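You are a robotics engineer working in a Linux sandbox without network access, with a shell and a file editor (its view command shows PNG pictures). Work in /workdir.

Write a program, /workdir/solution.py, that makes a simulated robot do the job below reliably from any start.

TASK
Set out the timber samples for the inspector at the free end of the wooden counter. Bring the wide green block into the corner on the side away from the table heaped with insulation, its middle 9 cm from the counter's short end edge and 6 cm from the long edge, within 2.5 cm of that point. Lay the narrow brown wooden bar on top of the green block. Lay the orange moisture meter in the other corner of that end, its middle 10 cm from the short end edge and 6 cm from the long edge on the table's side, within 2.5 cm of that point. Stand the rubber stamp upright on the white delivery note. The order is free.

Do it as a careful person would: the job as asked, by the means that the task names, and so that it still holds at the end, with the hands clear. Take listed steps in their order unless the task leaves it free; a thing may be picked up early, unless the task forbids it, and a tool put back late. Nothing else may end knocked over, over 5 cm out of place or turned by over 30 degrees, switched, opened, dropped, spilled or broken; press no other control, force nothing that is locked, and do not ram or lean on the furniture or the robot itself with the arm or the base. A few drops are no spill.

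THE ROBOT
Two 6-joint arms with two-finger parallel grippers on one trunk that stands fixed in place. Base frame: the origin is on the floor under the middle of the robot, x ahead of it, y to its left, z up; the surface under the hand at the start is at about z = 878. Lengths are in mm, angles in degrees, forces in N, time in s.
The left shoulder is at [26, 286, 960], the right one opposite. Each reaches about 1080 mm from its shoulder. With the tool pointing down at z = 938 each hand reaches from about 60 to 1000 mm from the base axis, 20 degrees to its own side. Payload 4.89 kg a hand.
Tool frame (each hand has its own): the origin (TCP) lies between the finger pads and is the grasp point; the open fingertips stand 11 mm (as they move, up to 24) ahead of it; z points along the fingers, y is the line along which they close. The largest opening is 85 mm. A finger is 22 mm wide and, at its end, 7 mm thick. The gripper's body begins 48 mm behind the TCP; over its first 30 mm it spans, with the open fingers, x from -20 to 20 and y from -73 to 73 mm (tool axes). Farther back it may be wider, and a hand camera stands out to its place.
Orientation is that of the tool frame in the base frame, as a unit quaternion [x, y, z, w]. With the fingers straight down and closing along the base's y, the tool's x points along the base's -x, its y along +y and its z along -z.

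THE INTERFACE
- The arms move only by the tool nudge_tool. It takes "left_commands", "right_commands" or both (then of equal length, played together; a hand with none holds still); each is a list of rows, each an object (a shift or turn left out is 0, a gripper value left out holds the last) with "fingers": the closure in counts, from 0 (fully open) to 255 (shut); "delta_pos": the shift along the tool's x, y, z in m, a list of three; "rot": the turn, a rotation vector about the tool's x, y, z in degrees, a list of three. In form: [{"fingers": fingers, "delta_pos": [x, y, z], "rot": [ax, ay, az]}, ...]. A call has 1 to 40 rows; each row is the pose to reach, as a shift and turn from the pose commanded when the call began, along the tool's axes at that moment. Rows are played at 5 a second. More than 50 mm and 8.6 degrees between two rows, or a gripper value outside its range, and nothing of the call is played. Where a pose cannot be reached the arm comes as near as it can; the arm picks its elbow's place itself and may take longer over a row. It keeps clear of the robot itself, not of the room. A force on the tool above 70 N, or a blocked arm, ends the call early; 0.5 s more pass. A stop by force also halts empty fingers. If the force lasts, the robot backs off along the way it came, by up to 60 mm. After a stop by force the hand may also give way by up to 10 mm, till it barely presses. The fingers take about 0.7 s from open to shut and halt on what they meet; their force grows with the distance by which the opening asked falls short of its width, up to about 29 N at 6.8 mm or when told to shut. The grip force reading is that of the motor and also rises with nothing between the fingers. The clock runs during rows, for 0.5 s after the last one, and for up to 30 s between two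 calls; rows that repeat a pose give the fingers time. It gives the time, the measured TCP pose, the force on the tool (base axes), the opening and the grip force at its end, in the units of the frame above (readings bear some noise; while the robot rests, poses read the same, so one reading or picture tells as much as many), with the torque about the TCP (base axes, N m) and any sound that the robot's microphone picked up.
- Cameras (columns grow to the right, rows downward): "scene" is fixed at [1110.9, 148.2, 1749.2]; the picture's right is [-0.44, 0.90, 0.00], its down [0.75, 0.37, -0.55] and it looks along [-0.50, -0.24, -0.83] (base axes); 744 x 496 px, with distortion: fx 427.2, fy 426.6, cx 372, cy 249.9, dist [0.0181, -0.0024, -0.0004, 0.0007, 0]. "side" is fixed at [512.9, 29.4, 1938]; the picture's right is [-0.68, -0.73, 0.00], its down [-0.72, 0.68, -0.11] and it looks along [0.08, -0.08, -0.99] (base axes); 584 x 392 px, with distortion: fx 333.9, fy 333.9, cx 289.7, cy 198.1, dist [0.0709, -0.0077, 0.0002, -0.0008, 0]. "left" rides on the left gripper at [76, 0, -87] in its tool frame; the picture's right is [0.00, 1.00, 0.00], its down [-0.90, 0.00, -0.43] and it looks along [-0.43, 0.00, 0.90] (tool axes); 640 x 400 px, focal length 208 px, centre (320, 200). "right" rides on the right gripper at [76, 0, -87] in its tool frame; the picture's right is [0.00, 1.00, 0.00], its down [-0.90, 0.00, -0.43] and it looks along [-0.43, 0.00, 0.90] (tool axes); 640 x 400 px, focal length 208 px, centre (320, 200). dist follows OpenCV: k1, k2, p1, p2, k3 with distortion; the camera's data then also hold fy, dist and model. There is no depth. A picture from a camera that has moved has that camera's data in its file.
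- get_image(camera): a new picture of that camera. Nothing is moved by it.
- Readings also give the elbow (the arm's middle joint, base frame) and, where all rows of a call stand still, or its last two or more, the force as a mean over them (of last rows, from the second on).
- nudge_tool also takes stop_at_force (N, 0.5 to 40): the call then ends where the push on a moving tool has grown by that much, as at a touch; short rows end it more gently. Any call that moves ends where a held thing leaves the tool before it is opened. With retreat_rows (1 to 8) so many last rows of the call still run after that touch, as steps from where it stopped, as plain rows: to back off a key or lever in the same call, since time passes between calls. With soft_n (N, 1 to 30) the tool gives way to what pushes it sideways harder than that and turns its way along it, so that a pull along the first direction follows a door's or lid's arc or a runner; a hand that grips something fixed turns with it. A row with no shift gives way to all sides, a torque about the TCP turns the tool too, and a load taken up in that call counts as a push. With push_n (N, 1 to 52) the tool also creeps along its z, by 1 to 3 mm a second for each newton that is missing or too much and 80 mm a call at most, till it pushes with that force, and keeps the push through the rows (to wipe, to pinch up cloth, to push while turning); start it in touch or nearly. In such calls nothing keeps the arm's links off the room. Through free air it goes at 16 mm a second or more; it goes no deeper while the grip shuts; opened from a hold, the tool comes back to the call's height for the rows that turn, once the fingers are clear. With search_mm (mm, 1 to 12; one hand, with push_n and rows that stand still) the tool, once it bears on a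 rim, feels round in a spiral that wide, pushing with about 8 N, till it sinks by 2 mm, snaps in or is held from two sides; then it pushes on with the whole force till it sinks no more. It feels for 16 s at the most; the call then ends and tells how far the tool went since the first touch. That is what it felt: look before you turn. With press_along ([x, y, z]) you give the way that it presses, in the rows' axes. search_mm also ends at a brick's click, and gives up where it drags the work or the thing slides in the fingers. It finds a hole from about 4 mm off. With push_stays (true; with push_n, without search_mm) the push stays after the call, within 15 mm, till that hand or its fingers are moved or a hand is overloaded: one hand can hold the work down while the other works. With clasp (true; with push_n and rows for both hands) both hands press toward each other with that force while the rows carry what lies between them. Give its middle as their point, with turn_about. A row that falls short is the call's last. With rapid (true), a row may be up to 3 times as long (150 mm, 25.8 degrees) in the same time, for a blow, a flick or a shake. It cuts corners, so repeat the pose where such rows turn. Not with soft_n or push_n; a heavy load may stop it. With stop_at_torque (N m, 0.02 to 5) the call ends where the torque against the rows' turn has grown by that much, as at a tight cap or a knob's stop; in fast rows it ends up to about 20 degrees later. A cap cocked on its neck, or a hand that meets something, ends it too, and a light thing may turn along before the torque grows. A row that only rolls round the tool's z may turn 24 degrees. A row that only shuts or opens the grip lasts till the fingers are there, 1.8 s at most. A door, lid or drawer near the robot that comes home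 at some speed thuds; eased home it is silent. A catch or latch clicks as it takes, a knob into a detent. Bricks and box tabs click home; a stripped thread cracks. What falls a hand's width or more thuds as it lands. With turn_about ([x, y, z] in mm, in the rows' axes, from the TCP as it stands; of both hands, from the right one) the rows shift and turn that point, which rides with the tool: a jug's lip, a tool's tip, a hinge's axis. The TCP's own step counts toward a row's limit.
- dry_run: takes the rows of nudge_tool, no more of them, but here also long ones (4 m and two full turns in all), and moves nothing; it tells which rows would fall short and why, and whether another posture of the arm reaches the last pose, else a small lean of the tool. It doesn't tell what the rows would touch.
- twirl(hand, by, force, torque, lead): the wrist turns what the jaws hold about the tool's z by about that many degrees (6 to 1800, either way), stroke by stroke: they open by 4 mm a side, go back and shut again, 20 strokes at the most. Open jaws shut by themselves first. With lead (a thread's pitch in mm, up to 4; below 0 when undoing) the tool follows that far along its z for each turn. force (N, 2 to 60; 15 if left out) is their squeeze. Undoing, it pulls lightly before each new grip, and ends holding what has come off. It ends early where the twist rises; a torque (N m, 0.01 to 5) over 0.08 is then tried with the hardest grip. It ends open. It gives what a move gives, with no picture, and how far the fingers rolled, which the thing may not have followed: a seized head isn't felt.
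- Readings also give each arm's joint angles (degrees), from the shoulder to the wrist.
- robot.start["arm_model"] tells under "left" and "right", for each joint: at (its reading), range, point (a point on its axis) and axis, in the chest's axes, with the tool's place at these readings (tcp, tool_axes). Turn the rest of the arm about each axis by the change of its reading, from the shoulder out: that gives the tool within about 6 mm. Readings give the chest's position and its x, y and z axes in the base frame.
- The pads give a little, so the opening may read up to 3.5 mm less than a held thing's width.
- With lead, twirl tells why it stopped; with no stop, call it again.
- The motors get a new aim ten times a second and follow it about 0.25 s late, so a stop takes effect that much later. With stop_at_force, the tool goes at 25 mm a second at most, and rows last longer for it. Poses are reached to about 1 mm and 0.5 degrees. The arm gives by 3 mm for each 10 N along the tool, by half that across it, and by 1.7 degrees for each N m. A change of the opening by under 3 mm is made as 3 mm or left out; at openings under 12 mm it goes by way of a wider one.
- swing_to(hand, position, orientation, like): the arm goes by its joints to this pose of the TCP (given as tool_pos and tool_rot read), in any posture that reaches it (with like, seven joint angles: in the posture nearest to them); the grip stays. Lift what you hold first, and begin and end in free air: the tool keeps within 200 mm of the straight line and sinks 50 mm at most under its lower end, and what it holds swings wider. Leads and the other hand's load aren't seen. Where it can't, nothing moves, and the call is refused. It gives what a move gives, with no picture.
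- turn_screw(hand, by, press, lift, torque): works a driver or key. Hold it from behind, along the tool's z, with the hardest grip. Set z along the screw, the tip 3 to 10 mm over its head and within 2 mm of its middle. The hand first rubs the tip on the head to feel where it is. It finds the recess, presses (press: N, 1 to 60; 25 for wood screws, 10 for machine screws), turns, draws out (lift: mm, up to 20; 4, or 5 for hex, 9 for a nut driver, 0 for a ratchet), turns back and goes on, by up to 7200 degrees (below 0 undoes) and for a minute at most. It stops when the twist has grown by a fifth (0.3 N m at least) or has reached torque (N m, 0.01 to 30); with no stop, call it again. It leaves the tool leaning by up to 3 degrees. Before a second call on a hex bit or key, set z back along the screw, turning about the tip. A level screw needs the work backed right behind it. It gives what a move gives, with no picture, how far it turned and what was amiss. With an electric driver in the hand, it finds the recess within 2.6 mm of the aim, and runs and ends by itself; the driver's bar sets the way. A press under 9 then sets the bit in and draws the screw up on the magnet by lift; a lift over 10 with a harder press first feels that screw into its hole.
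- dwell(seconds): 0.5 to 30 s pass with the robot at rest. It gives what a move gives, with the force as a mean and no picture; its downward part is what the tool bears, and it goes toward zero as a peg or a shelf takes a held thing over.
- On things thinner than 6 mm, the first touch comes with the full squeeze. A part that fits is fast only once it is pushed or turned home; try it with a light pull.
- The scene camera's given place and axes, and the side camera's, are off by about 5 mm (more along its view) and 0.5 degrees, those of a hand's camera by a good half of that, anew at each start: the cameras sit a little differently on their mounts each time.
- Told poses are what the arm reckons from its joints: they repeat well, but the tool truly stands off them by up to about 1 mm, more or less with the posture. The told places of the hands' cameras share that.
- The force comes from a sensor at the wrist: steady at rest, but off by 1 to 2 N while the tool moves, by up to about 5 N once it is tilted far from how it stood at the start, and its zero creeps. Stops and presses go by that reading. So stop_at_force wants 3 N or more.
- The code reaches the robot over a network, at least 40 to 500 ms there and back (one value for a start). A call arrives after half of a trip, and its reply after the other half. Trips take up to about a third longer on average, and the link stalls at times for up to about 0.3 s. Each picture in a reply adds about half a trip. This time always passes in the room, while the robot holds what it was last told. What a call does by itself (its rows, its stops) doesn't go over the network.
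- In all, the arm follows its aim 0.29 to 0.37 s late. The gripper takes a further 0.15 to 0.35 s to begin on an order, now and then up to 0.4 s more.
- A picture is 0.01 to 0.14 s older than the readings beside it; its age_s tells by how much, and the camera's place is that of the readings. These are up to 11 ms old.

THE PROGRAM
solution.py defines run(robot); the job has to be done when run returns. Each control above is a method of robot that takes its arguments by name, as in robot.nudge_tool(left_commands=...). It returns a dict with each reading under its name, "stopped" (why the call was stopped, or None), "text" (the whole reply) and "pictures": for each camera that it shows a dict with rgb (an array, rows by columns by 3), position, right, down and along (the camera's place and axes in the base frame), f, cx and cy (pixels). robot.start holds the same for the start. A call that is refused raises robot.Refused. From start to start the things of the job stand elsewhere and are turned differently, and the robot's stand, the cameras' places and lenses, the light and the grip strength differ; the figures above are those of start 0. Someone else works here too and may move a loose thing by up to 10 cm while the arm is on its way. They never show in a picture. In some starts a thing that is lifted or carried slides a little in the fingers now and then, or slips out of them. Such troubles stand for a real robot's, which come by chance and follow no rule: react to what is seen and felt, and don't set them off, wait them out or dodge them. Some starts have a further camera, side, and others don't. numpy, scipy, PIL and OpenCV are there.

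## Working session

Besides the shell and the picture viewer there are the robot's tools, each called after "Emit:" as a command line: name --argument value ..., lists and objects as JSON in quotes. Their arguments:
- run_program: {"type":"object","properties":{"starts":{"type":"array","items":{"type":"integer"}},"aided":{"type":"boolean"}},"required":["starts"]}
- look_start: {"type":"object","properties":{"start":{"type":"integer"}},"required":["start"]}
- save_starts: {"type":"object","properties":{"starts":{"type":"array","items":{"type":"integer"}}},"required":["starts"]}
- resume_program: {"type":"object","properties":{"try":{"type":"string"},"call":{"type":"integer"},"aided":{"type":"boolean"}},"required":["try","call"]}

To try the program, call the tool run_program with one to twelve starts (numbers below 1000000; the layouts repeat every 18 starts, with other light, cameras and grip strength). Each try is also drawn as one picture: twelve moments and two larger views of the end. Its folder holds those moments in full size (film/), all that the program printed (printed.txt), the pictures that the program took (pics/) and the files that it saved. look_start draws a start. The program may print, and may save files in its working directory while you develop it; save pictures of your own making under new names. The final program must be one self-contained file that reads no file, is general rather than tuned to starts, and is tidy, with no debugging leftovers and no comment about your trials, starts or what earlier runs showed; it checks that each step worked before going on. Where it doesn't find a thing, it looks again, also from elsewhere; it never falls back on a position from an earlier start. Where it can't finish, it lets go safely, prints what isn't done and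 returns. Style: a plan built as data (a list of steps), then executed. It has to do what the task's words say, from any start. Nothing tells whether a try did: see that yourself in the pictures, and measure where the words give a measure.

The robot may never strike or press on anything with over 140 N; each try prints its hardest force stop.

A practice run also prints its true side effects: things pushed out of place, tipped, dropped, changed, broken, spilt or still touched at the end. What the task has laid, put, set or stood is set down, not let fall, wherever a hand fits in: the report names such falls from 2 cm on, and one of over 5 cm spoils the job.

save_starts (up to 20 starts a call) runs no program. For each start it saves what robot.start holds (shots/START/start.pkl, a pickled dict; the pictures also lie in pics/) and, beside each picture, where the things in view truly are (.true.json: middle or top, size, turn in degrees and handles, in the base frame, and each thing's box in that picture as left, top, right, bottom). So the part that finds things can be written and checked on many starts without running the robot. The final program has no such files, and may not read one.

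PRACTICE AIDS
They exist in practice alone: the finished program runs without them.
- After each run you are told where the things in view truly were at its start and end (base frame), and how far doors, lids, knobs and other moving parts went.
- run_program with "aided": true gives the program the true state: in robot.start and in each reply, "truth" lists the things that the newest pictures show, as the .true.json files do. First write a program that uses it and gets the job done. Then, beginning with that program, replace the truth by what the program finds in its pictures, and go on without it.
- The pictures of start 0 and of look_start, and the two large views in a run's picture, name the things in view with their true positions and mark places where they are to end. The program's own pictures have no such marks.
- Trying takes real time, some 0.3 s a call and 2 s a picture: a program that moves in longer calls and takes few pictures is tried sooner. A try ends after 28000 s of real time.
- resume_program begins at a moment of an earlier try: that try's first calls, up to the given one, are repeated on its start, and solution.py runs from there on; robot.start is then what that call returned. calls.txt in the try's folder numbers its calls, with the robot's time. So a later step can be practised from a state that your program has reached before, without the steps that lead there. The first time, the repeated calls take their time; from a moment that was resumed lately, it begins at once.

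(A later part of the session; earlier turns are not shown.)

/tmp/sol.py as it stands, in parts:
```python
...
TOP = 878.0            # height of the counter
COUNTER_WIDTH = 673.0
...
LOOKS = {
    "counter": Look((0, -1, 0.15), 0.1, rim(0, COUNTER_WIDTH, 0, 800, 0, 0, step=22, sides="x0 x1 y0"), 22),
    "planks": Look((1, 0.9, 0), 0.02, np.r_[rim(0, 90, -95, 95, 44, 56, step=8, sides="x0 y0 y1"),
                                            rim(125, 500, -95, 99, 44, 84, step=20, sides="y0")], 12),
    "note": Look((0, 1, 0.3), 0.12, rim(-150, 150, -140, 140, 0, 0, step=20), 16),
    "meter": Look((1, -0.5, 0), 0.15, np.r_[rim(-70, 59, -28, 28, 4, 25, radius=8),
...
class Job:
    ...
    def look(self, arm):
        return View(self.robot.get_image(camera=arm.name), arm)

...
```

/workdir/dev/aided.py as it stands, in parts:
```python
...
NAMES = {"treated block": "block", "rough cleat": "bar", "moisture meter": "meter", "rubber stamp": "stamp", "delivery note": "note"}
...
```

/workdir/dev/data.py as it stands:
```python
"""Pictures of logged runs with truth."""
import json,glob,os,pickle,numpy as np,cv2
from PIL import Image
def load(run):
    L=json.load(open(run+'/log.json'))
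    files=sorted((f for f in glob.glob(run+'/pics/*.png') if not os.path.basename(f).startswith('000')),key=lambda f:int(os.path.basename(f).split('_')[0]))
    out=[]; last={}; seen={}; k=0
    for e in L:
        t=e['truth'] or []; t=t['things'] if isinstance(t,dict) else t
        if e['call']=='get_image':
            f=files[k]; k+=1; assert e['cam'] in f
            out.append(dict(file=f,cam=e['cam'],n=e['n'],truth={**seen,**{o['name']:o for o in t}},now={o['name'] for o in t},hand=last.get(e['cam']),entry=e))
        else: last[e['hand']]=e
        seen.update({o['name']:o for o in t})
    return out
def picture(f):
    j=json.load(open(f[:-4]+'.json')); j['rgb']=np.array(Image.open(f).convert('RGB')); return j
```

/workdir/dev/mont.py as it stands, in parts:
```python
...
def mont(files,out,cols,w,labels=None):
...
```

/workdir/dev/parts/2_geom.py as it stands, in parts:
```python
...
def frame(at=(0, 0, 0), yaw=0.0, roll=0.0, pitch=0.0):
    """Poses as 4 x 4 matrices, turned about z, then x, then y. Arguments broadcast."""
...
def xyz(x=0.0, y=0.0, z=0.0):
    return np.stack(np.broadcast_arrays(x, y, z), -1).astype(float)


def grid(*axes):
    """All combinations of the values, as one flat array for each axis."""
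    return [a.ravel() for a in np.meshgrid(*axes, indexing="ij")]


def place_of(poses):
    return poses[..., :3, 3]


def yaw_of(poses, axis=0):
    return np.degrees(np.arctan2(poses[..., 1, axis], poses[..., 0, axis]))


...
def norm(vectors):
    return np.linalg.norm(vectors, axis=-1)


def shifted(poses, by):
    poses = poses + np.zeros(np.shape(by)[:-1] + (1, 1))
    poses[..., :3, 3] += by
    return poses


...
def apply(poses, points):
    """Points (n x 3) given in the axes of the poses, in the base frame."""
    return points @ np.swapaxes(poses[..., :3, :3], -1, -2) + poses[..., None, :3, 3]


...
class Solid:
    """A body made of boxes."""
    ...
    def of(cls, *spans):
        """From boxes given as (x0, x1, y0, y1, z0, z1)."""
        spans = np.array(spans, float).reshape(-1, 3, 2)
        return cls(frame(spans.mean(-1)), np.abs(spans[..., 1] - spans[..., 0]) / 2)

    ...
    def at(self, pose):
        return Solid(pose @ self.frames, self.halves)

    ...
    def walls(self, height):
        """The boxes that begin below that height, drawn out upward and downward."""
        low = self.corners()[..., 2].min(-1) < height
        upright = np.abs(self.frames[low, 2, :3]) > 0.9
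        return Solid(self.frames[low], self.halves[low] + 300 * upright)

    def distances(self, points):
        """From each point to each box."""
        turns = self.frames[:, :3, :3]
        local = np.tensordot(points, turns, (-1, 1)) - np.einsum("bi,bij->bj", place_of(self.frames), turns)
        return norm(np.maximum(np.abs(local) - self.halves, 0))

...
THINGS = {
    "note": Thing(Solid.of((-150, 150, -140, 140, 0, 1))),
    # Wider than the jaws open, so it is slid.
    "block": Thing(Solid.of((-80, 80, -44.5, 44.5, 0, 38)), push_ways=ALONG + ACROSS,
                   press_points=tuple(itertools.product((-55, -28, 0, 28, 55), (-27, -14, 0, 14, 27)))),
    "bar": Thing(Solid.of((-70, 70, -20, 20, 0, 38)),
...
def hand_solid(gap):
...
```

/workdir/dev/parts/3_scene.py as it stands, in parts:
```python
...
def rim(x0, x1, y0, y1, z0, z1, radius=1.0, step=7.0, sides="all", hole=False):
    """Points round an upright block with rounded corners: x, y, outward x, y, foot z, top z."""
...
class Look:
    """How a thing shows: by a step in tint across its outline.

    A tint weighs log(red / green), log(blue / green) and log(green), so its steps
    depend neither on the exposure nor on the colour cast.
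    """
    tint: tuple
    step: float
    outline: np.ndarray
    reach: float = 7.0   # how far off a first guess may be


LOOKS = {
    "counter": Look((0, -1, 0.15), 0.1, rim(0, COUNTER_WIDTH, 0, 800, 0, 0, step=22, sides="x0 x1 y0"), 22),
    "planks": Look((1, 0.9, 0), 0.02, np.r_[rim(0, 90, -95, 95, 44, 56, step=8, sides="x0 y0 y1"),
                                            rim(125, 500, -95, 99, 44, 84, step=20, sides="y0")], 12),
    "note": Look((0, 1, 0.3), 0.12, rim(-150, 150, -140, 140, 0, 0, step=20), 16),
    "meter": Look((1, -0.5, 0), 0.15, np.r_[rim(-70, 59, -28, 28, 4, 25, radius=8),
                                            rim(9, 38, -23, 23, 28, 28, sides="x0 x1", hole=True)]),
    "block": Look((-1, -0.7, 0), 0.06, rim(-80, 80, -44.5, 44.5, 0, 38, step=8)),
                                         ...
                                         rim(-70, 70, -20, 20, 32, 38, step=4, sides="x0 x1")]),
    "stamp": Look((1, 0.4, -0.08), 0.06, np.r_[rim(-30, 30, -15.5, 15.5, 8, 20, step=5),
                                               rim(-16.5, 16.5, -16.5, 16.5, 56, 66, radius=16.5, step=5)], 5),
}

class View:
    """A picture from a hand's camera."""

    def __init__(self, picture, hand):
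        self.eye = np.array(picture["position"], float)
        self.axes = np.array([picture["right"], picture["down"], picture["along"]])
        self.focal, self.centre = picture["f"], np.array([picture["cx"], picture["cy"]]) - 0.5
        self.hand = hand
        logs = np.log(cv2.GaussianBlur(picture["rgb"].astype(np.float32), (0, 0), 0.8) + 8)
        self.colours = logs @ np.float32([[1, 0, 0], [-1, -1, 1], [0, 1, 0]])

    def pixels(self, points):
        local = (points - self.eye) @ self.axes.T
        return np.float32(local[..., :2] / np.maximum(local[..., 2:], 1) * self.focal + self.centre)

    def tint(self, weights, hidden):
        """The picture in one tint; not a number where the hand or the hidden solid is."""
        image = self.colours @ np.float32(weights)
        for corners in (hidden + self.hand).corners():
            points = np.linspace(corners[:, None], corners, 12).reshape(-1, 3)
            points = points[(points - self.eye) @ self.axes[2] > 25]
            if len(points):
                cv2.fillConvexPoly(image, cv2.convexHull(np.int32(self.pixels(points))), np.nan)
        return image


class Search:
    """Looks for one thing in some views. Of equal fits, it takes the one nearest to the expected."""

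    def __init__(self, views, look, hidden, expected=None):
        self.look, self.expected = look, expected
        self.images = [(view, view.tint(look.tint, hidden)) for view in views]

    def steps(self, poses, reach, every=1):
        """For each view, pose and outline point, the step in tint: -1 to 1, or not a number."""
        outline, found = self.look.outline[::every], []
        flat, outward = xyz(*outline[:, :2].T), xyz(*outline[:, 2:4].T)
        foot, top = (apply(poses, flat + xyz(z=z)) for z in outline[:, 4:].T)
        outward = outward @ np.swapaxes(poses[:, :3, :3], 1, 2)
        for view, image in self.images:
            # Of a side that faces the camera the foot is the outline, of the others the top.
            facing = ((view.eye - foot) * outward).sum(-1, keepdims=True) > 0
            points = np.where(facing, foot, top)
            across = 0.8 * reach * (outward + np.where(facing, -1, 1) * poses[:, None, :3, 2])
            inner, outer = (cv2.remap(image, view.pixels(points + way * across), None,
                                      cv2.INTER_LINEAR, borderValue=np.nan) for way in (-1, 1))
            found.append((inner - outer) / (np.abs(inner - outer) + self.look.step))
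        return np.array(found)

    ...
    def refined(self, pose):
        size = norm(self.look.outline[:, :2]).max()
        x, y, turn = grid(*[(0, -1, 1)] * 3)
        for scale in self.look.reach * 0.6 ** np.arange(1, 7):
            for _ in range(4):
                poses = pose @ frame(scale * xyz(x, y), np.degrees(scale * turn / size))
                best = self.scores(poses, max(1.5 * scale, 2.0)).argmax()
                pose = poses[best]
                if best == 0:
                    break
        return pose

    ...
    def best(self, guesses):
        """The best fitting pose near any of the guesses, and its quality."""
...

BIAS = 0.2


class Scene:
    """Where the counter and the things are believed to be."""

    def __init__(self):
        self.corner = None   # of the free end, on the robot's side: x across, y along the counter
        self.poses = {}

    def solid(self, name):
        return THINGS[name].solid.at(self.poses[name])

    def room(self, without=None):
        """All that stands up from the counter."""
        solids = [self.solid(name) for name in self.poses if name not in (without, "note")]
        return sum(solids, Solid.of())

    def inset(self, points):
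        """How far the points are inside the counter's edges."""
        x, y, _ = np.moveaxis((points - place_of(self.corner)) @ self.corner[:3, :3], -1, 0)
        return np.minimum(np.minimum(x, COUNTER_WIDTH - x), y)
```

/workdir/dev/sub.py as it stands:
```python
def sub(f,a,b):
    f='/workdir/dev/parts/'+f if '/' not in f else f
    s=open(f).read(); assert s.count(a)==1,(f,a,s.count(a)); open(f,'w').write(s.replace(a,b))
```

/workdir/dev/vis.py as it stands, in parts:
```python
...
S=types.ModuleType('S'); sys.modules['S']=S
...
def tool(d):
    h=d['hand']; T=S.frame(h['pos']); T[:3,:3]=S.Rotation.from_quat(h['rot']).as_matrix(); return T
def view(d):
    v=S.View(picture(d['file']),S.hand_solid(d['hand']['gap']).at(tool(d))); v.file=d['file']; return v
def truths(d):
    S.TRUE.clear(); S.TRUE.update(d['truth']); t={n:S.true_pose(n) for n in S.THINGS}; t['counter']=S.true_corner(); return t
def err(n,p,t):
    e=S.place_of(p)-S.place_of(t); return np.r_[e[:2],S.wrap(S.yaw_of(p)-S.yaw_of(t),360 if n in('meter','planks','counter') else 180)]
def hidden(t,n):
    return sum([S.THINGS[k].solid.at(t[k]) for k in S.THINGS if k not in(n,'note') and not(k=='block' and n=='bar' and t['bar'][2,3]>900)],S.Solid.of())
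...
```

View /workdir/dev/m2.png

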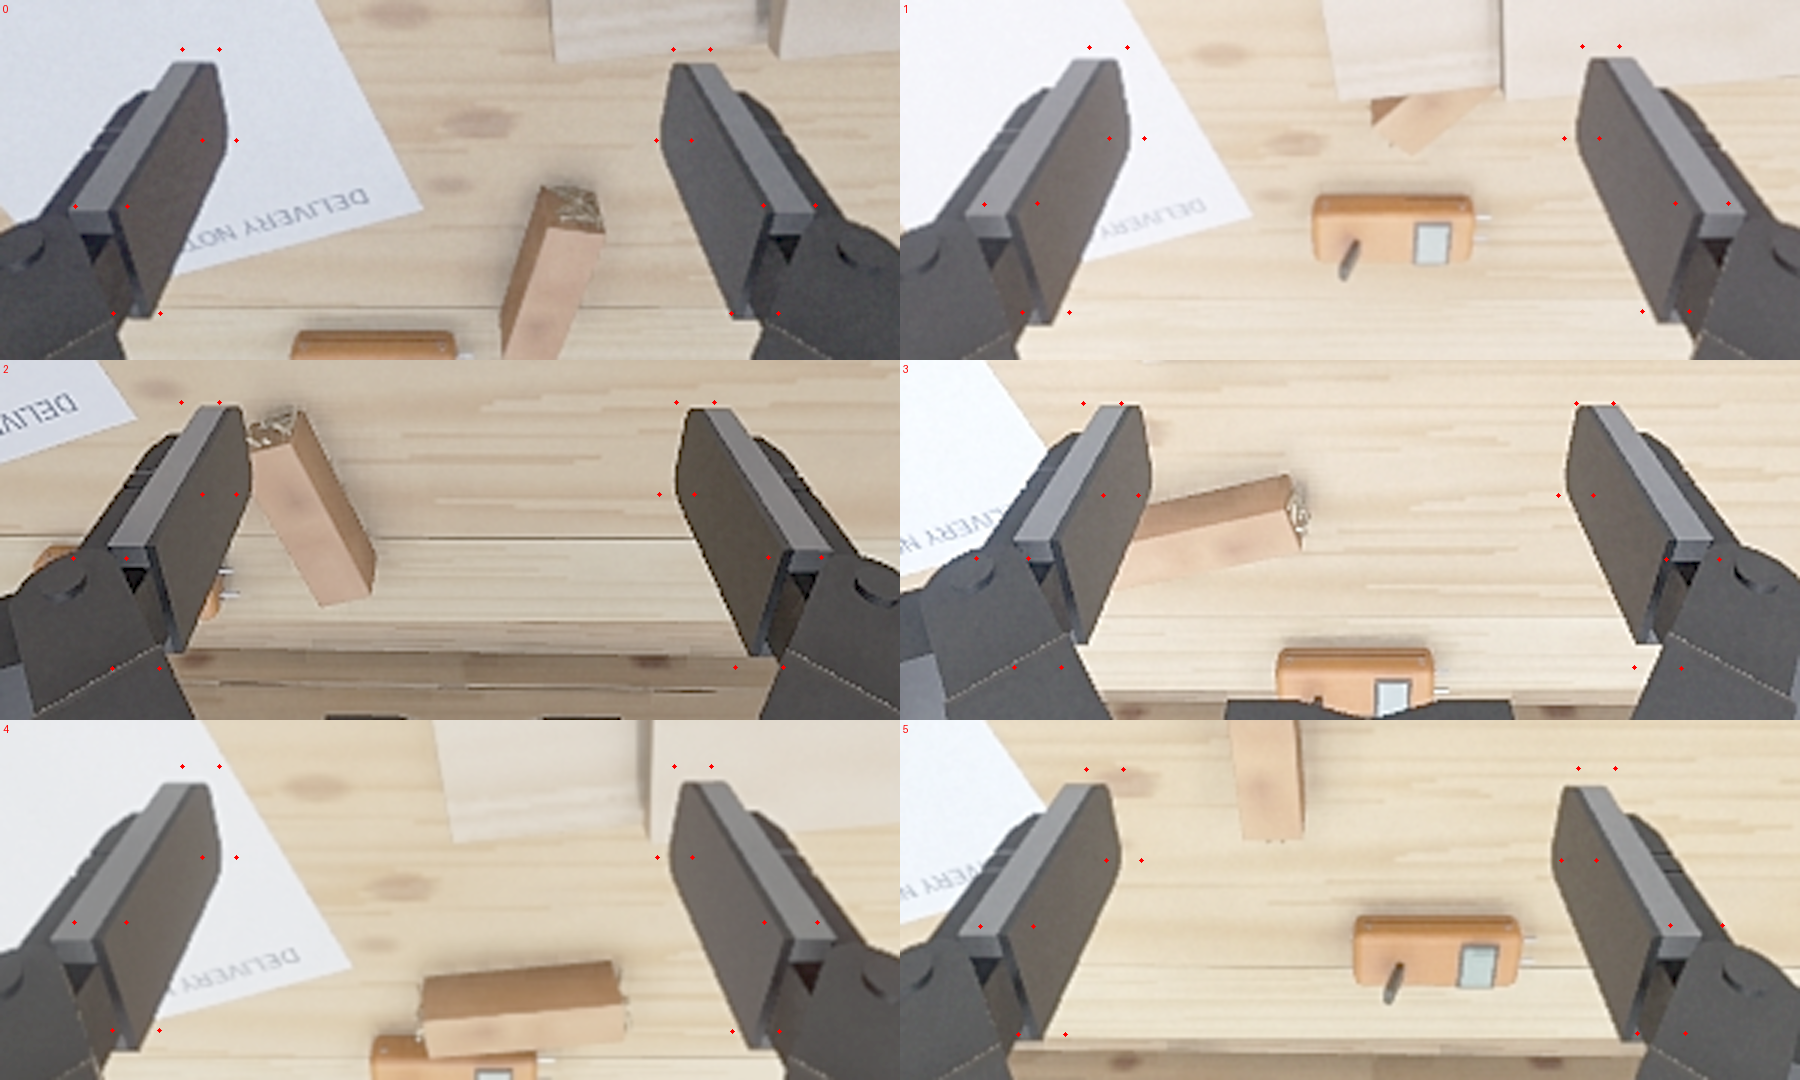

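```bash
cd /workdir; cat > dev/t_cal.py <<'E'
from vis import *
import pickle
from multiprocessing import Pool
from scipy.optimize import minimize
def one(run):
  out={}
  D=load(run)
  for cam in('left','right'):
    items=[]
    for d in D:
      if d['cam']!=cam or d['hand']['gap']<66: continue
      t=truths(d); v=view(d); T=tool(d); v.T=T; v.eye0=v.eye.copy(); v.axes0=v.axes.copy()
      ss=[]
      for n in('counter','note','meter','block','stamp','bar'):
        if n!='counter' and not any(S.NAMES.get(k)==n for k in d['now']): continue
        s=S.Search([v],S.LOOKS[n],hidden(t,n))
        if n=='bar': s.look=S.Look(s.look.tint,s.look.step,s.look.outline[abs(s.look.outline[:,3])>.9])
        if np.isfinite(s.steps(t[n][None],3)).sum()>10: ss.append((s,t[n]))
      items.append((v,ss))
    items=items[:12]
    def f(x,r):
      tot=0
      for v,ss in items:
        R=v.T[:3,:3]; v.eye=v.eye0+R@x[:3]; v.axes=v.axes0@S.Rotation.from_rotvec(R@x[3:]/200).as_matrix().T
        for s,p in ss: tot+=np.nansum(s.steps(p[None],r))
      return -tot+0.3*(x[3:]**2).sum()
    x=np.zeros(6)
    for r in(6,3.5,2,1.2):
      x=minimize(f,x,args=(r,),method='Nelder-Mead',options=dict(initial_simplex=np.r_[[x],x+np.eye(6)*r/2],maxfev=150)).x
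    out[run,cam]=x; print(run,cam,len(items),x[:3],np.degrees(x[3:]/200),round(f(x,2)/f(x*0,2),2),flush=True)
  return out
if __name__=='__main__':
  R={}
  for o in Pool(2).map(one,sorted(glob.glob('runs/00[56]_*'))): R.update(o)
  pickle.dump(R,open('/tmp/cal.pkl','wb')); X=np.array(list(R.values())); print(X.mean(0),X.std(0))
E
time dev/py dev/t_cal.py
```

```text
runs/005_start3 left 12 [ 0.16 -2.07 -2.5 ] [ 0.33 -0.03 -0.09] 1.48
runs/005_start0 left 12 [1.39 1.05 0.65] [ 0.1  -0.06 -0.06] 1.03
runs/005_start0 right 8 [-2.38 -0.65 -1.05] [-0.01 -0.07  0.06] 1.24
runs/005_start3 right 8 [0.56 2.33 4.8 ] [ 0.13 -0.22  0.08] 1.09
runs/005_start1 left 8 [-0.81  0.66  4.66] [ 0.02 -0.28 -0.07] 1.19
runs/005_start4 left 8 [ 2.97  3.15 -4.4 ] [0.08 0.05 0.09] 1.21
runs/005_start1 right 12 [ 2.63  3.42 -5.06] [-0.08  0.04 -0.04] 1.75
runs/005_start4 right 12 [ 1.61 -2.67 -4.64] [ 0.08 -0.25  0.21] 1.5
runs/006_start20 left 12 [ 1.66 -2.88  0.51] [ 0.27 -0.11  0.4 ] 1.92
runs/006_start23 left 12 [ 1.51  0.12 -5.33] [-0.2   0.4  -0.18] 1.14
runs/006_start20 right 9 [-1.73  0.82  6.64] [ 0.22 -0.33  0.04] 1.37
runs/006_start23 right 12 [1.26 3.6  2.31] [0.09 0.08 0.12] 1.37
runs/006_start21 left 12 [ 1.39  0.44 -0.49] [-0.01 -0.17 -0.18] 1.04
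runs/006_start24 left 12 [ 1.85 -2.86 -1.21] [-0.31 -0.03 -0.09] 1.08
runs/006_start21 right 6 [ 0.49  1.89 -1.99] [ 0.2   0.05 -0.06] 1.06
runs/006_start25 left 12 [-0.74  2.77 -3.16] [-0.05 -0.08  0.05] 1.52
runs/006_start24 right 12 [ 0.73 -0.48  0.77] [ 0.15 -0.18  0.01] 1.03
runs/006_start25 right 12 [ 1.02 -1.15 -2.33] [0.27 0.04 0.2 ] 1.3
runs/006_start27 left 12 [1.67 2.16 0.22] [-0.17  0.18 -0.11] 1.58
runs/006_start26 left 12 [-0.03 -1.05  0.55] [-0.17  0.15 -0.04] 1.03
runs/006_start27 right 12 [ 3.55 -0.84 -4.88] [-0.06  0.14  0.35] 1.69
runs/006_start26 right 11 [-6.23  1.95  3.04] [-0.26  0.46  0.03] 1.78
runs/006_start28 left 12 [-0.29 -0.79 -2.96] [-0.07 -0.18 -0.14] 1.2
runs/006_start29 left 12 [-5.71 -1.25 -0.19] [0.02 0.15 0.32] 1.43
runs/006_start28 right 11 [-0.73  0.02 -3.79] [0.29 0.08 0.07] 1.07
runs/006_start29 right 9 [-2.78  1.86  0.68] [ 0.19 -0.36 -0.29] 1.55
runs/006_start31 left 12 [ 2.68 -3.35 -2.04] [-0.04 -0.31 -0.11] 1.36
runs/006_start30 left 12 [ 3.4  -1.84 -4.67] [0.03 0.19 0.02] 1.55
runs/006_start31 right 12 [-1.52 -0.86 -0.62] [0.15 0.06 0.13] 1.19
runs/006_start30 right 9 [ 2.22  0.46 -2.15] [ 0.01  0.01 -0.  ] 1.09
runs/006_start32 left 12 [ 0.01 -0.99 -2.18] [ 0.3  -0.14  0.01] 1.28
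runs/006_start32 right 9 [ 0.22 -0.59  4.23] [ 0.08 -0.11 -0.08] 1.07
[ 0.31  0.07 -0.83  0.17 -0.09  0.07] [2.25 1.9  3.1  0.57 0.67 0.53]
real	0m53.213s
user	1m39.604s
sys	0m0.902s
```

```bash
cd /workdir; cat > dev/t_cal2.py <<'E'
from vis import *
import pickle
from scipy.optimize import minimize
C=pickle.load(open('/tmp/cal.pkl','rb'))
def pads(g):
    xt,zt,yi,xf,zi=g
    P=np.r_[np.linspace((xt,44.5,zt),(xt,48.5,zt),6),np.linspace((5,yi,zi),(-6,yi,zi),6),np.linspace((xf,yi,4),(xf,yi,-22),8)]
    N=np.repeat([(.7,0,.7),(0,-1,0),(0,-1,0)],(6,6,8),0)
    return np.r_[P,P*(1,-1,1)],np.r_[N,N*(1,-1,1)]
def score(vs,shifts,g,r):
    P,N=pads(g); tot=0
    for v in vs:
        a,b=(cv2.remap(v.colours[...,2],v.pixels(S.apply(v.T,P+w*r*N-shifts[:,None])),None,cv2.INTER_LINEAR) for w in(-1,1))
        tot=tot+((b-a)/(abs(b-a)+0.6)).sum(1)
    return tot
V={}
for run in sorted({k[0] for k in C}):
    D=load(run)
    for cam in('left','right'):
        vs=[]
        for d in [d for d in D if d['cam']==cam and d['hand']['gap']>84][:2]:
            v=view(d); v.T=tool(d); vs.append(v)
        V[run,cam]=vs
# equivalent shift at ~150 mm
def eq(x): return x[:3]+np.cross(x[3:]/200,(-76,0,130))
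def cal(vs,g):
    x=np.zeros(3)
    for step,n,r in((1.5,7,2.0),(.5,3,1.0),(.2,3,.8)):
        sh=x+S.xyz(*S.grid(*[np.arange(-n,n+1)*step]*3)); x=sh[score(vs,sh,g,r).argmax()]
    return x
g=np.array([10,10,42.5,-11,11.])
for it in range(2):
    f=lambda g:-sum(score(V[k],(C[k][:3]+np.cross(C[k][3:]/200,(-76,0,90)))[None],g,1.2)[0] for k in V)
    g=minimize(f,g,method='Nelder-Mead',options=dict(initial_simplex=np.r_[[g],g+np.eye(5)*.7])).x; print(g,f(g))
for g in (g,np.array([10.5,10.5,42.5,-11,11.])):
  E=np.array([cal(V[k],g)-eq(C[k]) for k in V]); print(E.mean(0),E.std(0),abs(E).max(0))
  E=np.array([cal(V[k][:1],g)-eq(C[k]) for k in V]); print(E.mean(0),E.std(0),abs(E).max(0))
print(np.array([eq(C[k]) for k in V]).std(0))
E
time dev/py dev/t_cal2.py
```

```text
[  6.22  14.36  43.78 -12.51  13.32] -1281.2705
[  6.16  14.56  43.82 -12.54  13.45] -1281.562
[ 0.03 -0.05  0.07] [0.6  0.57 1.12] [1.24 1.3  3.6 ]
[-0.01 -0.    0.04] [0.63 0.57 1.18] [1.42 1.3  3.8 ]
[-0.13 -0.03  1.57] [0.67 0.53 1.17] [1.22 1.1  5.2 ]
[-0.35 -0.02  1.43] [1.01 0.58 1.58] [3.02 1.1  5.5 ]
[2.26 2.03 3.03]
real	0m17.670s
user	0m16.342s
sys	0m1.562s
```

```bash
cd /workdir; python3 - <<'E'
s=open('dev/t_cal2.py').read()
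s=s[:s.index('g=np.array([10,10')]+'''
V0={}
for (run,cam),vs in V.items():
    v=S.View(picture(f'{run}/pics/000_{cam}.png'),vs[0].hand)
    def M(v): m=S.frame(v.eye); m[:3,:3]=v.axes.T; return m
    v.T=M(v)@np.linalg.inv(M(vs[0]))@vs[0].T; V0[run,cam]=[v]
G=lambda h:(h[0],11,h[1],h[2],11)
h=np.array([9,43,-11.])
f=lambda h:-sum(score(V[k],(C[k][:3]+np.cross(C[k][3:]/200,(-76,0,90)))[None],G(h),1.2)[0] for k in V)
h=minimize(f,h,method='Nelder-Mead',options=dict(initial_simplex=np.r_[[h],h+np.eye(3)*.7])).x; print(h,f(h))
for g in (G(h),G((9,43,-12))):
  for W in(V,V0):
    E=np.array([cal(W[k],g)-eq(C[k]) for k in V]); print(E.mean(0),E.std(0),abs(E).max(0))
'''
open('dev/t_cal2.py','w').write(s)
E
time dev/py dev/t_cal2.py
```

```text
[  8.51  42.77 -10.45] -1240.2163
[ 0.   -0.04 -0.16] [0.62 0.55 1.11] [1.22 1.1  3.2 ]
[ 0.01 -0.17 -0.27] [0.89 0.54 1.44] [2.82 1.3  3.8 ]
[-0.27 -0.03  0.29] [0.64 0.57 1.09] [1.44 1.15 3.7 ]
[-0.08 -0.26  0.05] [1.15 0.58 1.67] [3.52 1.5  4.62]
real	0m8.895s
user	0m7.689s
sys	0m1.344s
```

```bash
cd /workdir; cat > /tmp/e.py <<'E'
from sub import sub
f='3_scene.py'
sub(f,'''class View:
    """A picture from a hand's camera."""
''','''def step_across(image, inner, outer, clear):
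    """How the image falls from the inner to the outer pixels, from -1 to 1: 0.5 at a clear step."""
    inside, outside = (cv2.remap(image, pixels, None, cv2.INTER_LINEAR, borderValue=np.nan)
                       for pixels in (inner, outer))
    return (inside - outside) / (np.abs(inside - outside) + clear)


class View:
    """A picture from a hand's camera."""
''')
sub(f,'''            inner, outer = (cv2.remap(image, view.pixels(points + way * across), None,
                                      cv2.INTER_LINEAR, borderValue=np.nan) for way in (-1, 1))
            found.append((inner - outer) / (np.abs(inner - outer) + self.look.step))
''','''            found.append(step_across(image, view.pixels(points - across), view.pixels(points + across),
                                     self.look.step))
''')
sub(f,'''class Search:
''','''class Camera:
    """A hand's camera. The dark edges of the open fingers show how far it sits off its told place."""

    def __init__(self):
        self.offsets = xyz(*grid(*[np.arange(-9, 9.1, 0.75)] * 3))
        self.votes = -1e-3 * norm(self.offsets)
        edge = np.r_[np.linspace((8.5, 44.5, 11), (8.5, 48.5, 11), 6),
                     np.linspace((5, 42.8, 11), (-6, 42.8, 11), 6),
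                     np.linspace((-10.5, 42.8, 4), (-10.5, 42.8, -22), 8)]
        outward = np.repeat([(0.8, 0, 0.8), (0, -1.2, 0)], (6, 14), 0)
        self.edges = [np.r_[points, points * (1, -1, 1)] for points in (edge - outward, edge + outward)]

    def view(self, picture, tool, gap):
        view = View(picture, hand_solid(gap).at(tool))
        if gap > 84.5:
            inner, outer = (view.pixels(apply(tool, points - self.offsets[:, None])) for points in self.edges)
            self.votes -= np.nansum(step_across(view.colours[..., 2], inner, outer, 0.6), 1)
        view.eye += tool[:3, :3] @ self.offsets[self.votes.argmax()]
        return view


class Search:
''')
sub('dev/vis.py','''def view(d):
    v=S.View(picture(d['file']),S.hand_solid(d['hand']['gap']).at(tool(d))); v.file=d['file']; return v
''','''CAMS={}
def camera(run,cam):
    if (run,cam) not in CAMS:
        c=CAMS[run,cam]=S.Camera()
        for d in [d for d in load(run) if d['cam']==cam and d['hand']['gap']>84.5][:3]: c.view(picture(d['file']),tool(d),85)
    return CAMS[run,cam]
def view(d):
    v=camera(d['file'].split('/pics')[0],d['cam']).view(picture(d['file']),tool(d),min(d['hand']['gap'],84.4)); v.file=d['file']; return v
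''')
E
dev/py /tmp/e.py
cat > dev/t_dims.py <<'E'
from vis import *
from multiprocessing import Pool
# per outline side: best outward offset with true poses
OFF=np.arange(-8,8.1,.5)
def one(run):
  acc={}
  for d in load(run):
    if d['hand']['gap']<66: continue
    t=truths(d); v=view(d)
    for n,L in S.LOOKS.items():
      if n not in('counter','planks') and not any(S.NAMES.get(k)==n for k in d['now']): continue
      s=S.Search([v],L,hidden(t,n)); o=L.outline
      facing=((v.eye-S.apply(t[n],S.xyz(o[:,0],o[:,1])))*(S.xyz(o[:,2],o[:,3])@t[n][:3,:3].T)).sum(-1)>0
      r=[]
      for k in OFF:
        o2=o.copy(); o2[:,:2]+=k*o[:,2:4]; s.look=S.Look(L.tint,L.step,o2); r.append(s.steps(t[n][None],1.5)[0,0])
      r=np.array(r); ok=np.isfinite(r).all(0)
      for j in np.flatnonzero(ok):
        key=(n,int(o[j,4]),int(o[j,5]),int(round(o[j,2])),int(round(o[j,3])),'facing' if facing[j] else 'away')
        if abs(o[j,2]*o[j,3])>.2: key=key[:3]+(9,9)+key[5:]
        acc[key]=acc.get(key,0)+np.r_[r[:,j],1]
  return acc
A={}
for a in Pool(2).map(one,sorted(glob.glob('runs/00[56]_*'))):
  for k in a: A[k]=A.get(k,0)+a[k]
for k in sorted(A):
  r=A[k][:-1]/A[k][-1]; w=np.maximum(r-r.max()*.7,0); print(k,int(A[k][-1]),'off %.1f step %.2f'%((w@OFF)/w.sum(),r.max()))
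E
dev/py dev/t_dims.py
```

```text
('bar', 0, 38, 0, -1, 'away') 2301 off 0.1 step 0.48
('bar', 0, 38, 0, -1, 'facing') 979 off -0.6 step 0.54
('bar', 0, 38, 0, 1, 'away') 2413 off -0.1 step 0.50
('bar', 0, 38, 0, 1, 'facing') 724 off -0.4 step 0.50
('bar', 32, 38, -1, 0, 'away') 758 off -0.6 step 0.44
('bar', 32, 38, -1, 0, 'facing') 686 off 1.1 step 0.54
('bar', 32, 38, 1, 0, 'away') 1035 off -0.4 step 0.45
('bar', 32, 38, 1, 0, 'facing') 563 off 1.1 step 0.43
('block', 0, 38, -1, 0, 'away') 1064 off -0.3 step 0.56
('block', 0, 38, -1, 0, 'facing') 501 off -1.7 step 0.55
('block', 0, 38, 0, -1, 'away') 2239 off 0.6 step 0.53
('block', 0, 38, 0, -1, 'facing') 993 off 0.2 step 0.56
('block', 0, 38, 0, 1, 'away') 2911 off -0.0 step 0.52
('block', 0, 38, 0, 1, 'facing') 251 off -1.2 step 0.46
('block', 0, 38, 1, 0, 'away') 1004 off 0.5 step 0.58
('block', 0, 38, 1, 0, 'facing') 411 off -1.0 step 0.59
('counter', 0, 0, -1, 0, 'away') 2742 off 1.1 step 0.40
('counter', 0, 0, -1, 0, 'facing') 695 off 5.3 step 0.13
('counter', 0, 0, 0, -1, 'away') 2939 off -0.1 step 0.43
('counter', 0, 0, 0, -1, 'facing') 67 off 3.0 step 0.20
('counter', 0, 0, 1, 0, 'away') 3458 off nan step -0.03
('meter', 4, 25, -1, 0, 'away') 773 off -0.0 step 0.43
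('meter', 4, 25, -1, 0, 'facing') 363 off -0.9 step 0.57
('meter', 4, 25, 0, -1, 'away') 2106 off -0.8 step 0.40
('meter', 4, 25, 0, -1, 'facing') 496 off -2.1 step 0.55
('meter', 4, 25, 0, 1, 'away') 1386 off -0.8 step 0.48
('meter', 4, 25, 0, 1, 'facing') 1413 off -1.7 step 0.56
('meter', 4, 25, 1, 0, 'away') 409 off -1.7 step 0.51
('meter', 4, 25, 1, 0, 'facing') 659 off -1.7 step 0.56
('meter', 4, 25, 9, 9, 'away') 724 off -1.5 step 0.49
('meter', 4, 25, 9, 9, 'facing') 531 off -1.9 step 0.59
('meter', 28, 28, -1, 0, 'away') 652 off 0.8 step 0.66
('meter', 28, 28, -1, 0, 'facing') 399 off -0.5 step 0.57
('meter', 28, 28, 1, 0, 'away') 372 off 1.7 step 0.62
('meter', 28, 28, 1, 0, 'facing') 721 off -0.6 step 0.63
('note', 0, 0, -1, 0, 'away') 444 off 1.4 step 0.61
('note', 0, 0, -1, 0, 'facing') 1728 off 0.5 step 0.50
('note', 0, 0, 0, -1, 'away') 1668 off 1.1 step 0.50
('note', 0, 0, 0, -1, 'facing') 248 off 0.5 step 0.51
('note', 0, 0, 0, 1, 'away') 1371 off 1.0 step 0.47
('note', 0, 0, 0, 1, 'facing') 1957 off 0.4 step 0.55
('note', 0, 0, 1, 0, 'away') 2173 off 0.8 step 0.44
('note', 0, 0, 1, 0, 'facing') 563 off 0.0 step 0.49
('planks', 44, 56, -1, 0, 'away') 977 off -0.2 step 0.47
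('planks', 44, 56, -1, 0, 'facing') 1381 off 0.6 step 0.35
('planks', 44, 56, 0, -1, 'away') 607 off 1.7 step 0.47
('planks', 44, 56, 0, -1, 'facing') 525 off 3.7 step 0.43
('planks', 44, 56, 0, 1, 'away') 34 off -3.4 step 0.61
('planks', 44, 56, 0, 1, 'facing') 1083 off -2.8 step 0.45
('planks', 44, 84, 0, -1, 'away') 684 off -0.9 step 0.39
('planks', 44, 84, 0, -1, 'facing') 82 off -5.2 step 0.03
('stamp', 8, 20, -1, 0, 'away') 727 off -0.5 step 0.26
('stamp', 8, 20, -1, 0, 'facing') 577 off 2.4 step 0.55
('stamp', 8, 20, 0, -1, 'away') 1375 off -2.3 step 0.28
('stamp', 8, 20, 0, -1, 'facing') 1076 off -1.8 step 0.38
('stamp', 8, 20, 0, 1, 'away') 1094 off -2.0 step 0.30
('stamp', 8, 20, 0, 1, 'facing') 1378 off -0.7 step 0.53
('stamp', 8, 20, 1, 0, 'away') 675 off -0.7 step 0.43
('stamp', 8, 20, 1, 0, 'facing') 677 off 2.5 step 0.48
('stamp', 56, 66, -1, 0, 'away') 91 off -0.8 step 0.55
('stamp', 56, 66, -1, 0, 'facing') 65 off -2.5 step 0.54
('stamp', 56, 66, 0, -1, 'away') 87 off -0.9 step 0.53
('stamp', 56, 66, 0, -1, 'facing') 67 off -3.3 step 0.59
('stamp', 56, 66, 0, 1, 'away') 71 off -0.4 step 0.58
('stamp', 56, 66, 0, 1, 'facing') 86 off -3.1 step 0.62
('stamp', 56, 66, 1, 0, 'away') 79 off -1.0 step 0.52
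('stamp', 56, 66, 1, 0, 'facing') 81 off -2.6 step 0.60
('stamp', 56, 66, 9, 9, 'away') 1922 off -0.7 step 0.52
('stamp', 56, 66, 9, 9, 'facing') 1852 off -2.7 step 0.61/workdir/dev/t_dims.py:27: RuntimeWarning: invalid value encountered in scalar divide
  r=A[k][:-1]/A[k][-1]; w=np.maximum(r-r.max()*.7,0); print(k,int(A[k][-1]),'off %.1f step %.2f'%((w@OFF)/w.sum(),r.max()))
```

```bash
cd /workdir; cat > /tmp/e.py <<'E'
from sub import sub
f='3_scene.py'
sub(f,'rim(0, COUNTER_WIDTH, 0, 800, 0, 0, step=22, sides="x0 x1 y0"), 22)','rim(0, COUNTER_WIDTH, 0, 700, -28, 0, step=20, sides="x0 y0"), 22)')
sub(f,'rim(-70, 59, -28, 28, 4, 25, radius=8)','rim(-70, 58, -27, 27, 4, 25, radius=9)')
sub(f,'''rim(-30, 30, -15.5, 15.5, 8, 20, step=5),
                                               rim(-16.5, 16.5, -16.5, 16.5, 56, 66, radius=16.5, step=5)]''','''rim(-30, 30, -14, 14, 6, 20, step=5),
                                               rim(-15, 15, -15, 15, 58, 66, radius=15, step=5)]''')
sub(f,'''BIAS = 0.2


''','')
sub(f,'- BIAS','- 0.2')
sub(f,'''    reach: float = 7.0   # how far off a first guess may be
''','''    reach: float = 7.0   # how far off a first guess may be
    period: int = 180    # the turn after which it looks the same

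    @property
    def size(self):
        return norm(self.outline[:, :2]).max()
''')
sub(f,'''        size = norm(self.look.outline[:, :2]).max()
''','')
sub(f,'scale * turn / size','scale * turn / self.look.size')
sub(f,'sides="x0 x1", hole=True)]),','sides="x0 x1", hole=True)], period=360),')
sub(f,'step=20, sides="y0")], 12),','step=20, sides="y0")], 12),')
s=open('dev/parts/3_scene.py').read()
s+='''
    def find_counter(self, views):
        x, y, yaw = grid(np.arange(100, 700, 25), np.arange(-700, 300, 25), np.arange(-21, 22, 3))
        pose, quality = Search(views, LOOKS["counter"], Solid.of()).best(frame(xyz(x, y, TOP), yaw))
        self.q = quality
        if quality > CERTAIN:
            self.corner = pose
        return quality > CERTAIN

    def search(self, views, name, expected=None):
        """A search for the thing that leaves out where the others are. The bar may lie on the block."""
        others = set(self.poses) - {name, "note"} - ({"block"} if name == "bar" else set())
        return Search(views, LOOKS[name], sum(map(self.solid, others), Solid.of()), expected)

    def resting(self, name, poses):
        """The poses at the height of what lies under them."""
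        heights = np.full(poses.shape[:-2], TOP)
        if name == "bar" and "block" in self.poses:
            over = self.solid("block").walls(np.inf).distances(place_of(poses))[..., 0] == 0
            heights = heights + over * THINGS["block"].height
        return frame(place_of(poses) * (1, 1, 0) + xyz(z=heights), yaw_of(poses))

    def guesses(self, name, near=None):
        """Poses all over the free end of the counter, or those not far from a given one."""
        look = LOOKS[name]
        step = 1.2 * look.reach
        turn = np.degrees(1.5 * look.reach / look.size)
        if name == "planks":
            x, y, yaw = grid(np.arange(0, 500, step), np.arange(250, 750, step), np.arange(70, 110, turn))
            return self.corner @ frame(xyz(x, y), yaw)
        x, y = grid(np.arange(0, COUNTER_WIDTH, step), np.arange(0, 800, step))
        spots = apply(self.corner, xyz(x, y))
        if near is not None:
            spots = spots[norm((spots - place_of(near))[:, :2]) < 130]
        turns = np.linspace(0, look.period, int(look.period / turn), endpoint=False)
        return self.resting(name, shifted(frame(yaw=turns), spots[:, None]).reshape(-1, 4, 4))

    def locate(self, views, name, expected=None):
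        """Looks for the thing, near where it is expected if that is given. Returns whether it was found."""
        pose, quality = self.search(views, name, expected).best(self.guesses(name, expected))
        self.q = quality
        if quality > CERTAIN:
            self.poses[name] = pose
        return quality > CERTAIN
'''
s=s.replace('class Scene:','CERTAIN = 0.3\n\n\nclass Scene:')
open('dev/parts/3_scene.py','w').write(s)
E
dev/py /tmp/e.py
cat > dev/t_survey.py <<'E'
from vis import *
from multiprocessing import Pool
S.CERTAIN=-1
def one(run):
  out=[]; D=load(run)
  for tag,ds in(('first',D[:4]),('last',D[-4:])):
    vs=[view(d) for d in ds]; t=truths(ds[-1]); sc=S.Scene(); t0=time.process_time(); sc.find_counter(vs); r={'counter':(err('counter',sc.corner,t['counter']),sc.q,0,time.process_time()-t0)}
    names=('planks','note','meter','block','bar','stamp')
    for n in names:
      t0=time.process_time(); sc.locate(vs,n); r[n]=(err(n,sc.poses[n],t[n]),sc.q,0,time.process_time()-t0)
    for n in names:
      sc.locate(vs,n,sc.poses[n]); r[n]=(err(n,sc.poses[n],t[n]),sc.q,r[n][1],r[n][3])
    for n,(e,q,q0,dt) in r.items():
      if S.norm(e[:2])>5 or q<.4: print(run,tag,n,e,'%.2f %.2f'%(q,q0))
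    out.append(r)
  return out
if __name__=='__main__':
  R=sum(Pool(2).map(one,sorted(sum((glob.glob(a) for a in sys.argv[1:]),[]))),[])
  for n in R[0]:
    e=np.array([r[n][0] for r in R]); print(n,'mean',e.mean(0),'std',e.std(0),'q',np.percentile([r[n][1] for r in R],[0,10,50]),'q0',np.percentile([r[n][2] for r in R],[0,10,50]),'t %.1f'%np.mean([r[n][3] for r in R]))
E
time dev/py dev/t_survey.py 'runs/00[56]_*'
```

```text
runs/005_start4 first stamp [-0.31 -0.65 -3.69] 0.39 0.39
runs/006_start25 first bar [-1.08  0.96  0.45] 0.38 0.38
runs/006_start26 first planks [ 7.59 -3.05  1.21] 0.62 0.68
runs/006_start26 last planks [ 6.4  -0.95  0.77] 0.62 0.62
runs/006_start29 first bar [-0.67  0.13 -0.24] 0.31 0.31
runs/006_start30 first planks [ 4.79 -1.55  0.55] 0.53 0.43
runs/005_start1 first bar [ 1.07 -1.52 -0.74] 0.25 0.25
runs/006_start28 first bar [ 1.65 -1.78  1.23] 0.22 0.26
runs/006_start31 first meter [-0.43  1.1   2.21] 0.39 0.39
counter mean [-1.91  0.09 -0.07] std [1.03 0.92 0.08] q [0.5  0.53 0.58] q0 [0. 0. 0.] t 0.4
planks mean [ 2.9  -0.11  0.34] std [1.68 1.22 0.33] q [0.46 0.52 0.57] q0 [0.43 0.49 0.57] t 0.5
note mean [-0.17  0.18 -0.04] std [1.2  1.01 0.15] q [0.54 0.57 0.63] q0 [0.54 0.57 0.63] t 0.8
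meter mean [ 0.45  0.09 -0.2 ] std [1.35 1.36 0.81] q [0.39 0.49 0.53] q0 [0.39 0.48 0.53] t 6.3
block mean [-0.75 -0.79  0.02] std [0.87 1.4  0.36] q [0.48 0.55 0.6 ] q0 [0.34 0.35 0.45] t 3.7
bar mean [-0.27 -0.1   0.06] std [1.2  1.04 0.46] q [0.22 0.38 0.51] q0 [0.25 0.38 0.51] t 2.8
stamp mean [-0.62 -0.08 -0.62] std [1.07 0.88 1.46] q [0.39 0.43 0.54] q0 [0.39 0.43 0.54] t 3.6
real	5m35.521s
user	10m58.520s
sys	0m5.002s
```

```bash
cd /workdir; cat > /tmp/a.py <<'E'
from vis import *
ims=[]
for run in('005_start1','006_start28','006_start29','006_start25'):
    D=load('runs/'+run)[:4]; t=truths(D[-1])
    for d in D:
        v=view(d); s=S.Search([v],S.LOOKS['bar'],hidden(t,'bar')); st=s.steps(t['bar'][None],3.5)[0,0]
        u=v.pixels(S.place_of(t['bar'])[None])[0]; im=picture(d['file'])['rgb']; im[np.isnan(s.images[0][1])]//=2
        im=cv2.getRectSubPix(im,(150,110),tuple(map(float,np.clip(u,0,(640,400))))); ims.append(im)
        print(run,np.isfinite(st).sum(),[round(float(np.nanmean(st[a:b])),2) for a,b in((0,21),(21,42),(42,53),(53,64))])
mont(ims,'dev/m2.png',4,450)
E
dev/py /tmp/a.py 2>/dev/null
cat > /tmp/b.py <<'E'
from vis import *
from multiprocessing import Pool
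def one(run):
    D=load(run)[:4]; t=truths(D[-1]); vs=[view(d) for d in D]; sc=S.Scene(); sc.corner=t['counter']; sc.poses={n:t[n] for n in S.THINGS}
    return [S.Search(vs,S.LOOKS[n],hidden(t,n)+S.THINGS[n].solid.at(t[n])).best(sc.guesses(n)[::1])[1] for n in('bar','stamp')]
print(np.array(Pool(2).map(one,sorted(glob.glob('runs/00[56]_*')))).T)
E
dev/py /tmp/b.py
```

```text
005_start1 31 [0.73, 0.41, nan, -0.3]
005_start1 0 [nan, nan, nan, nan]
005_start1 21 [0.7, 0.41, nan, 0.41]
005_start1 25 [0.31, 0.61, nan, 0.45]
006_start28 48 [0.69, 0.46, nan, -0.06]
006_start28 39 [0.63, 0.43, nan, 0.36]
006_start28 33 [0.63, 0.47, nan, 0.44]
006_start28 32 [0.51, 0.66, nan, 0.28]
006_start29 64 [0.65, 0.42, 0.42, 0.16]
006_start29 28 [0.64, nan, nan, -0.26]
006_start29 64 [0.61, 0.47, 0.29, 0.45]
006_start29 64 [0.28, 0.67, 0.51, 0.45]
006_start25 64 [0.28, 0.4, 0.44, 0.31]
006_start25 24 [0.63, nan, nan, -0.0]
006_start25 51 [0.64, 0.41, nan, 0.45]
006_start25 64 [0.26, 0.45, 0.51, 0.47]
[[0.19 0.31 0.4  0.41 0.1  0.04 0.06 0.38 0.39 0.27 0.22 0.37 0.31 0.19 0.15 0.33]
 [0.29 0.29 0.22 0.31 0.13 0.31 0.29 0.29 0.28 0.3  0.25 0.27 0.38 0.31 0.32 0.41]]
```

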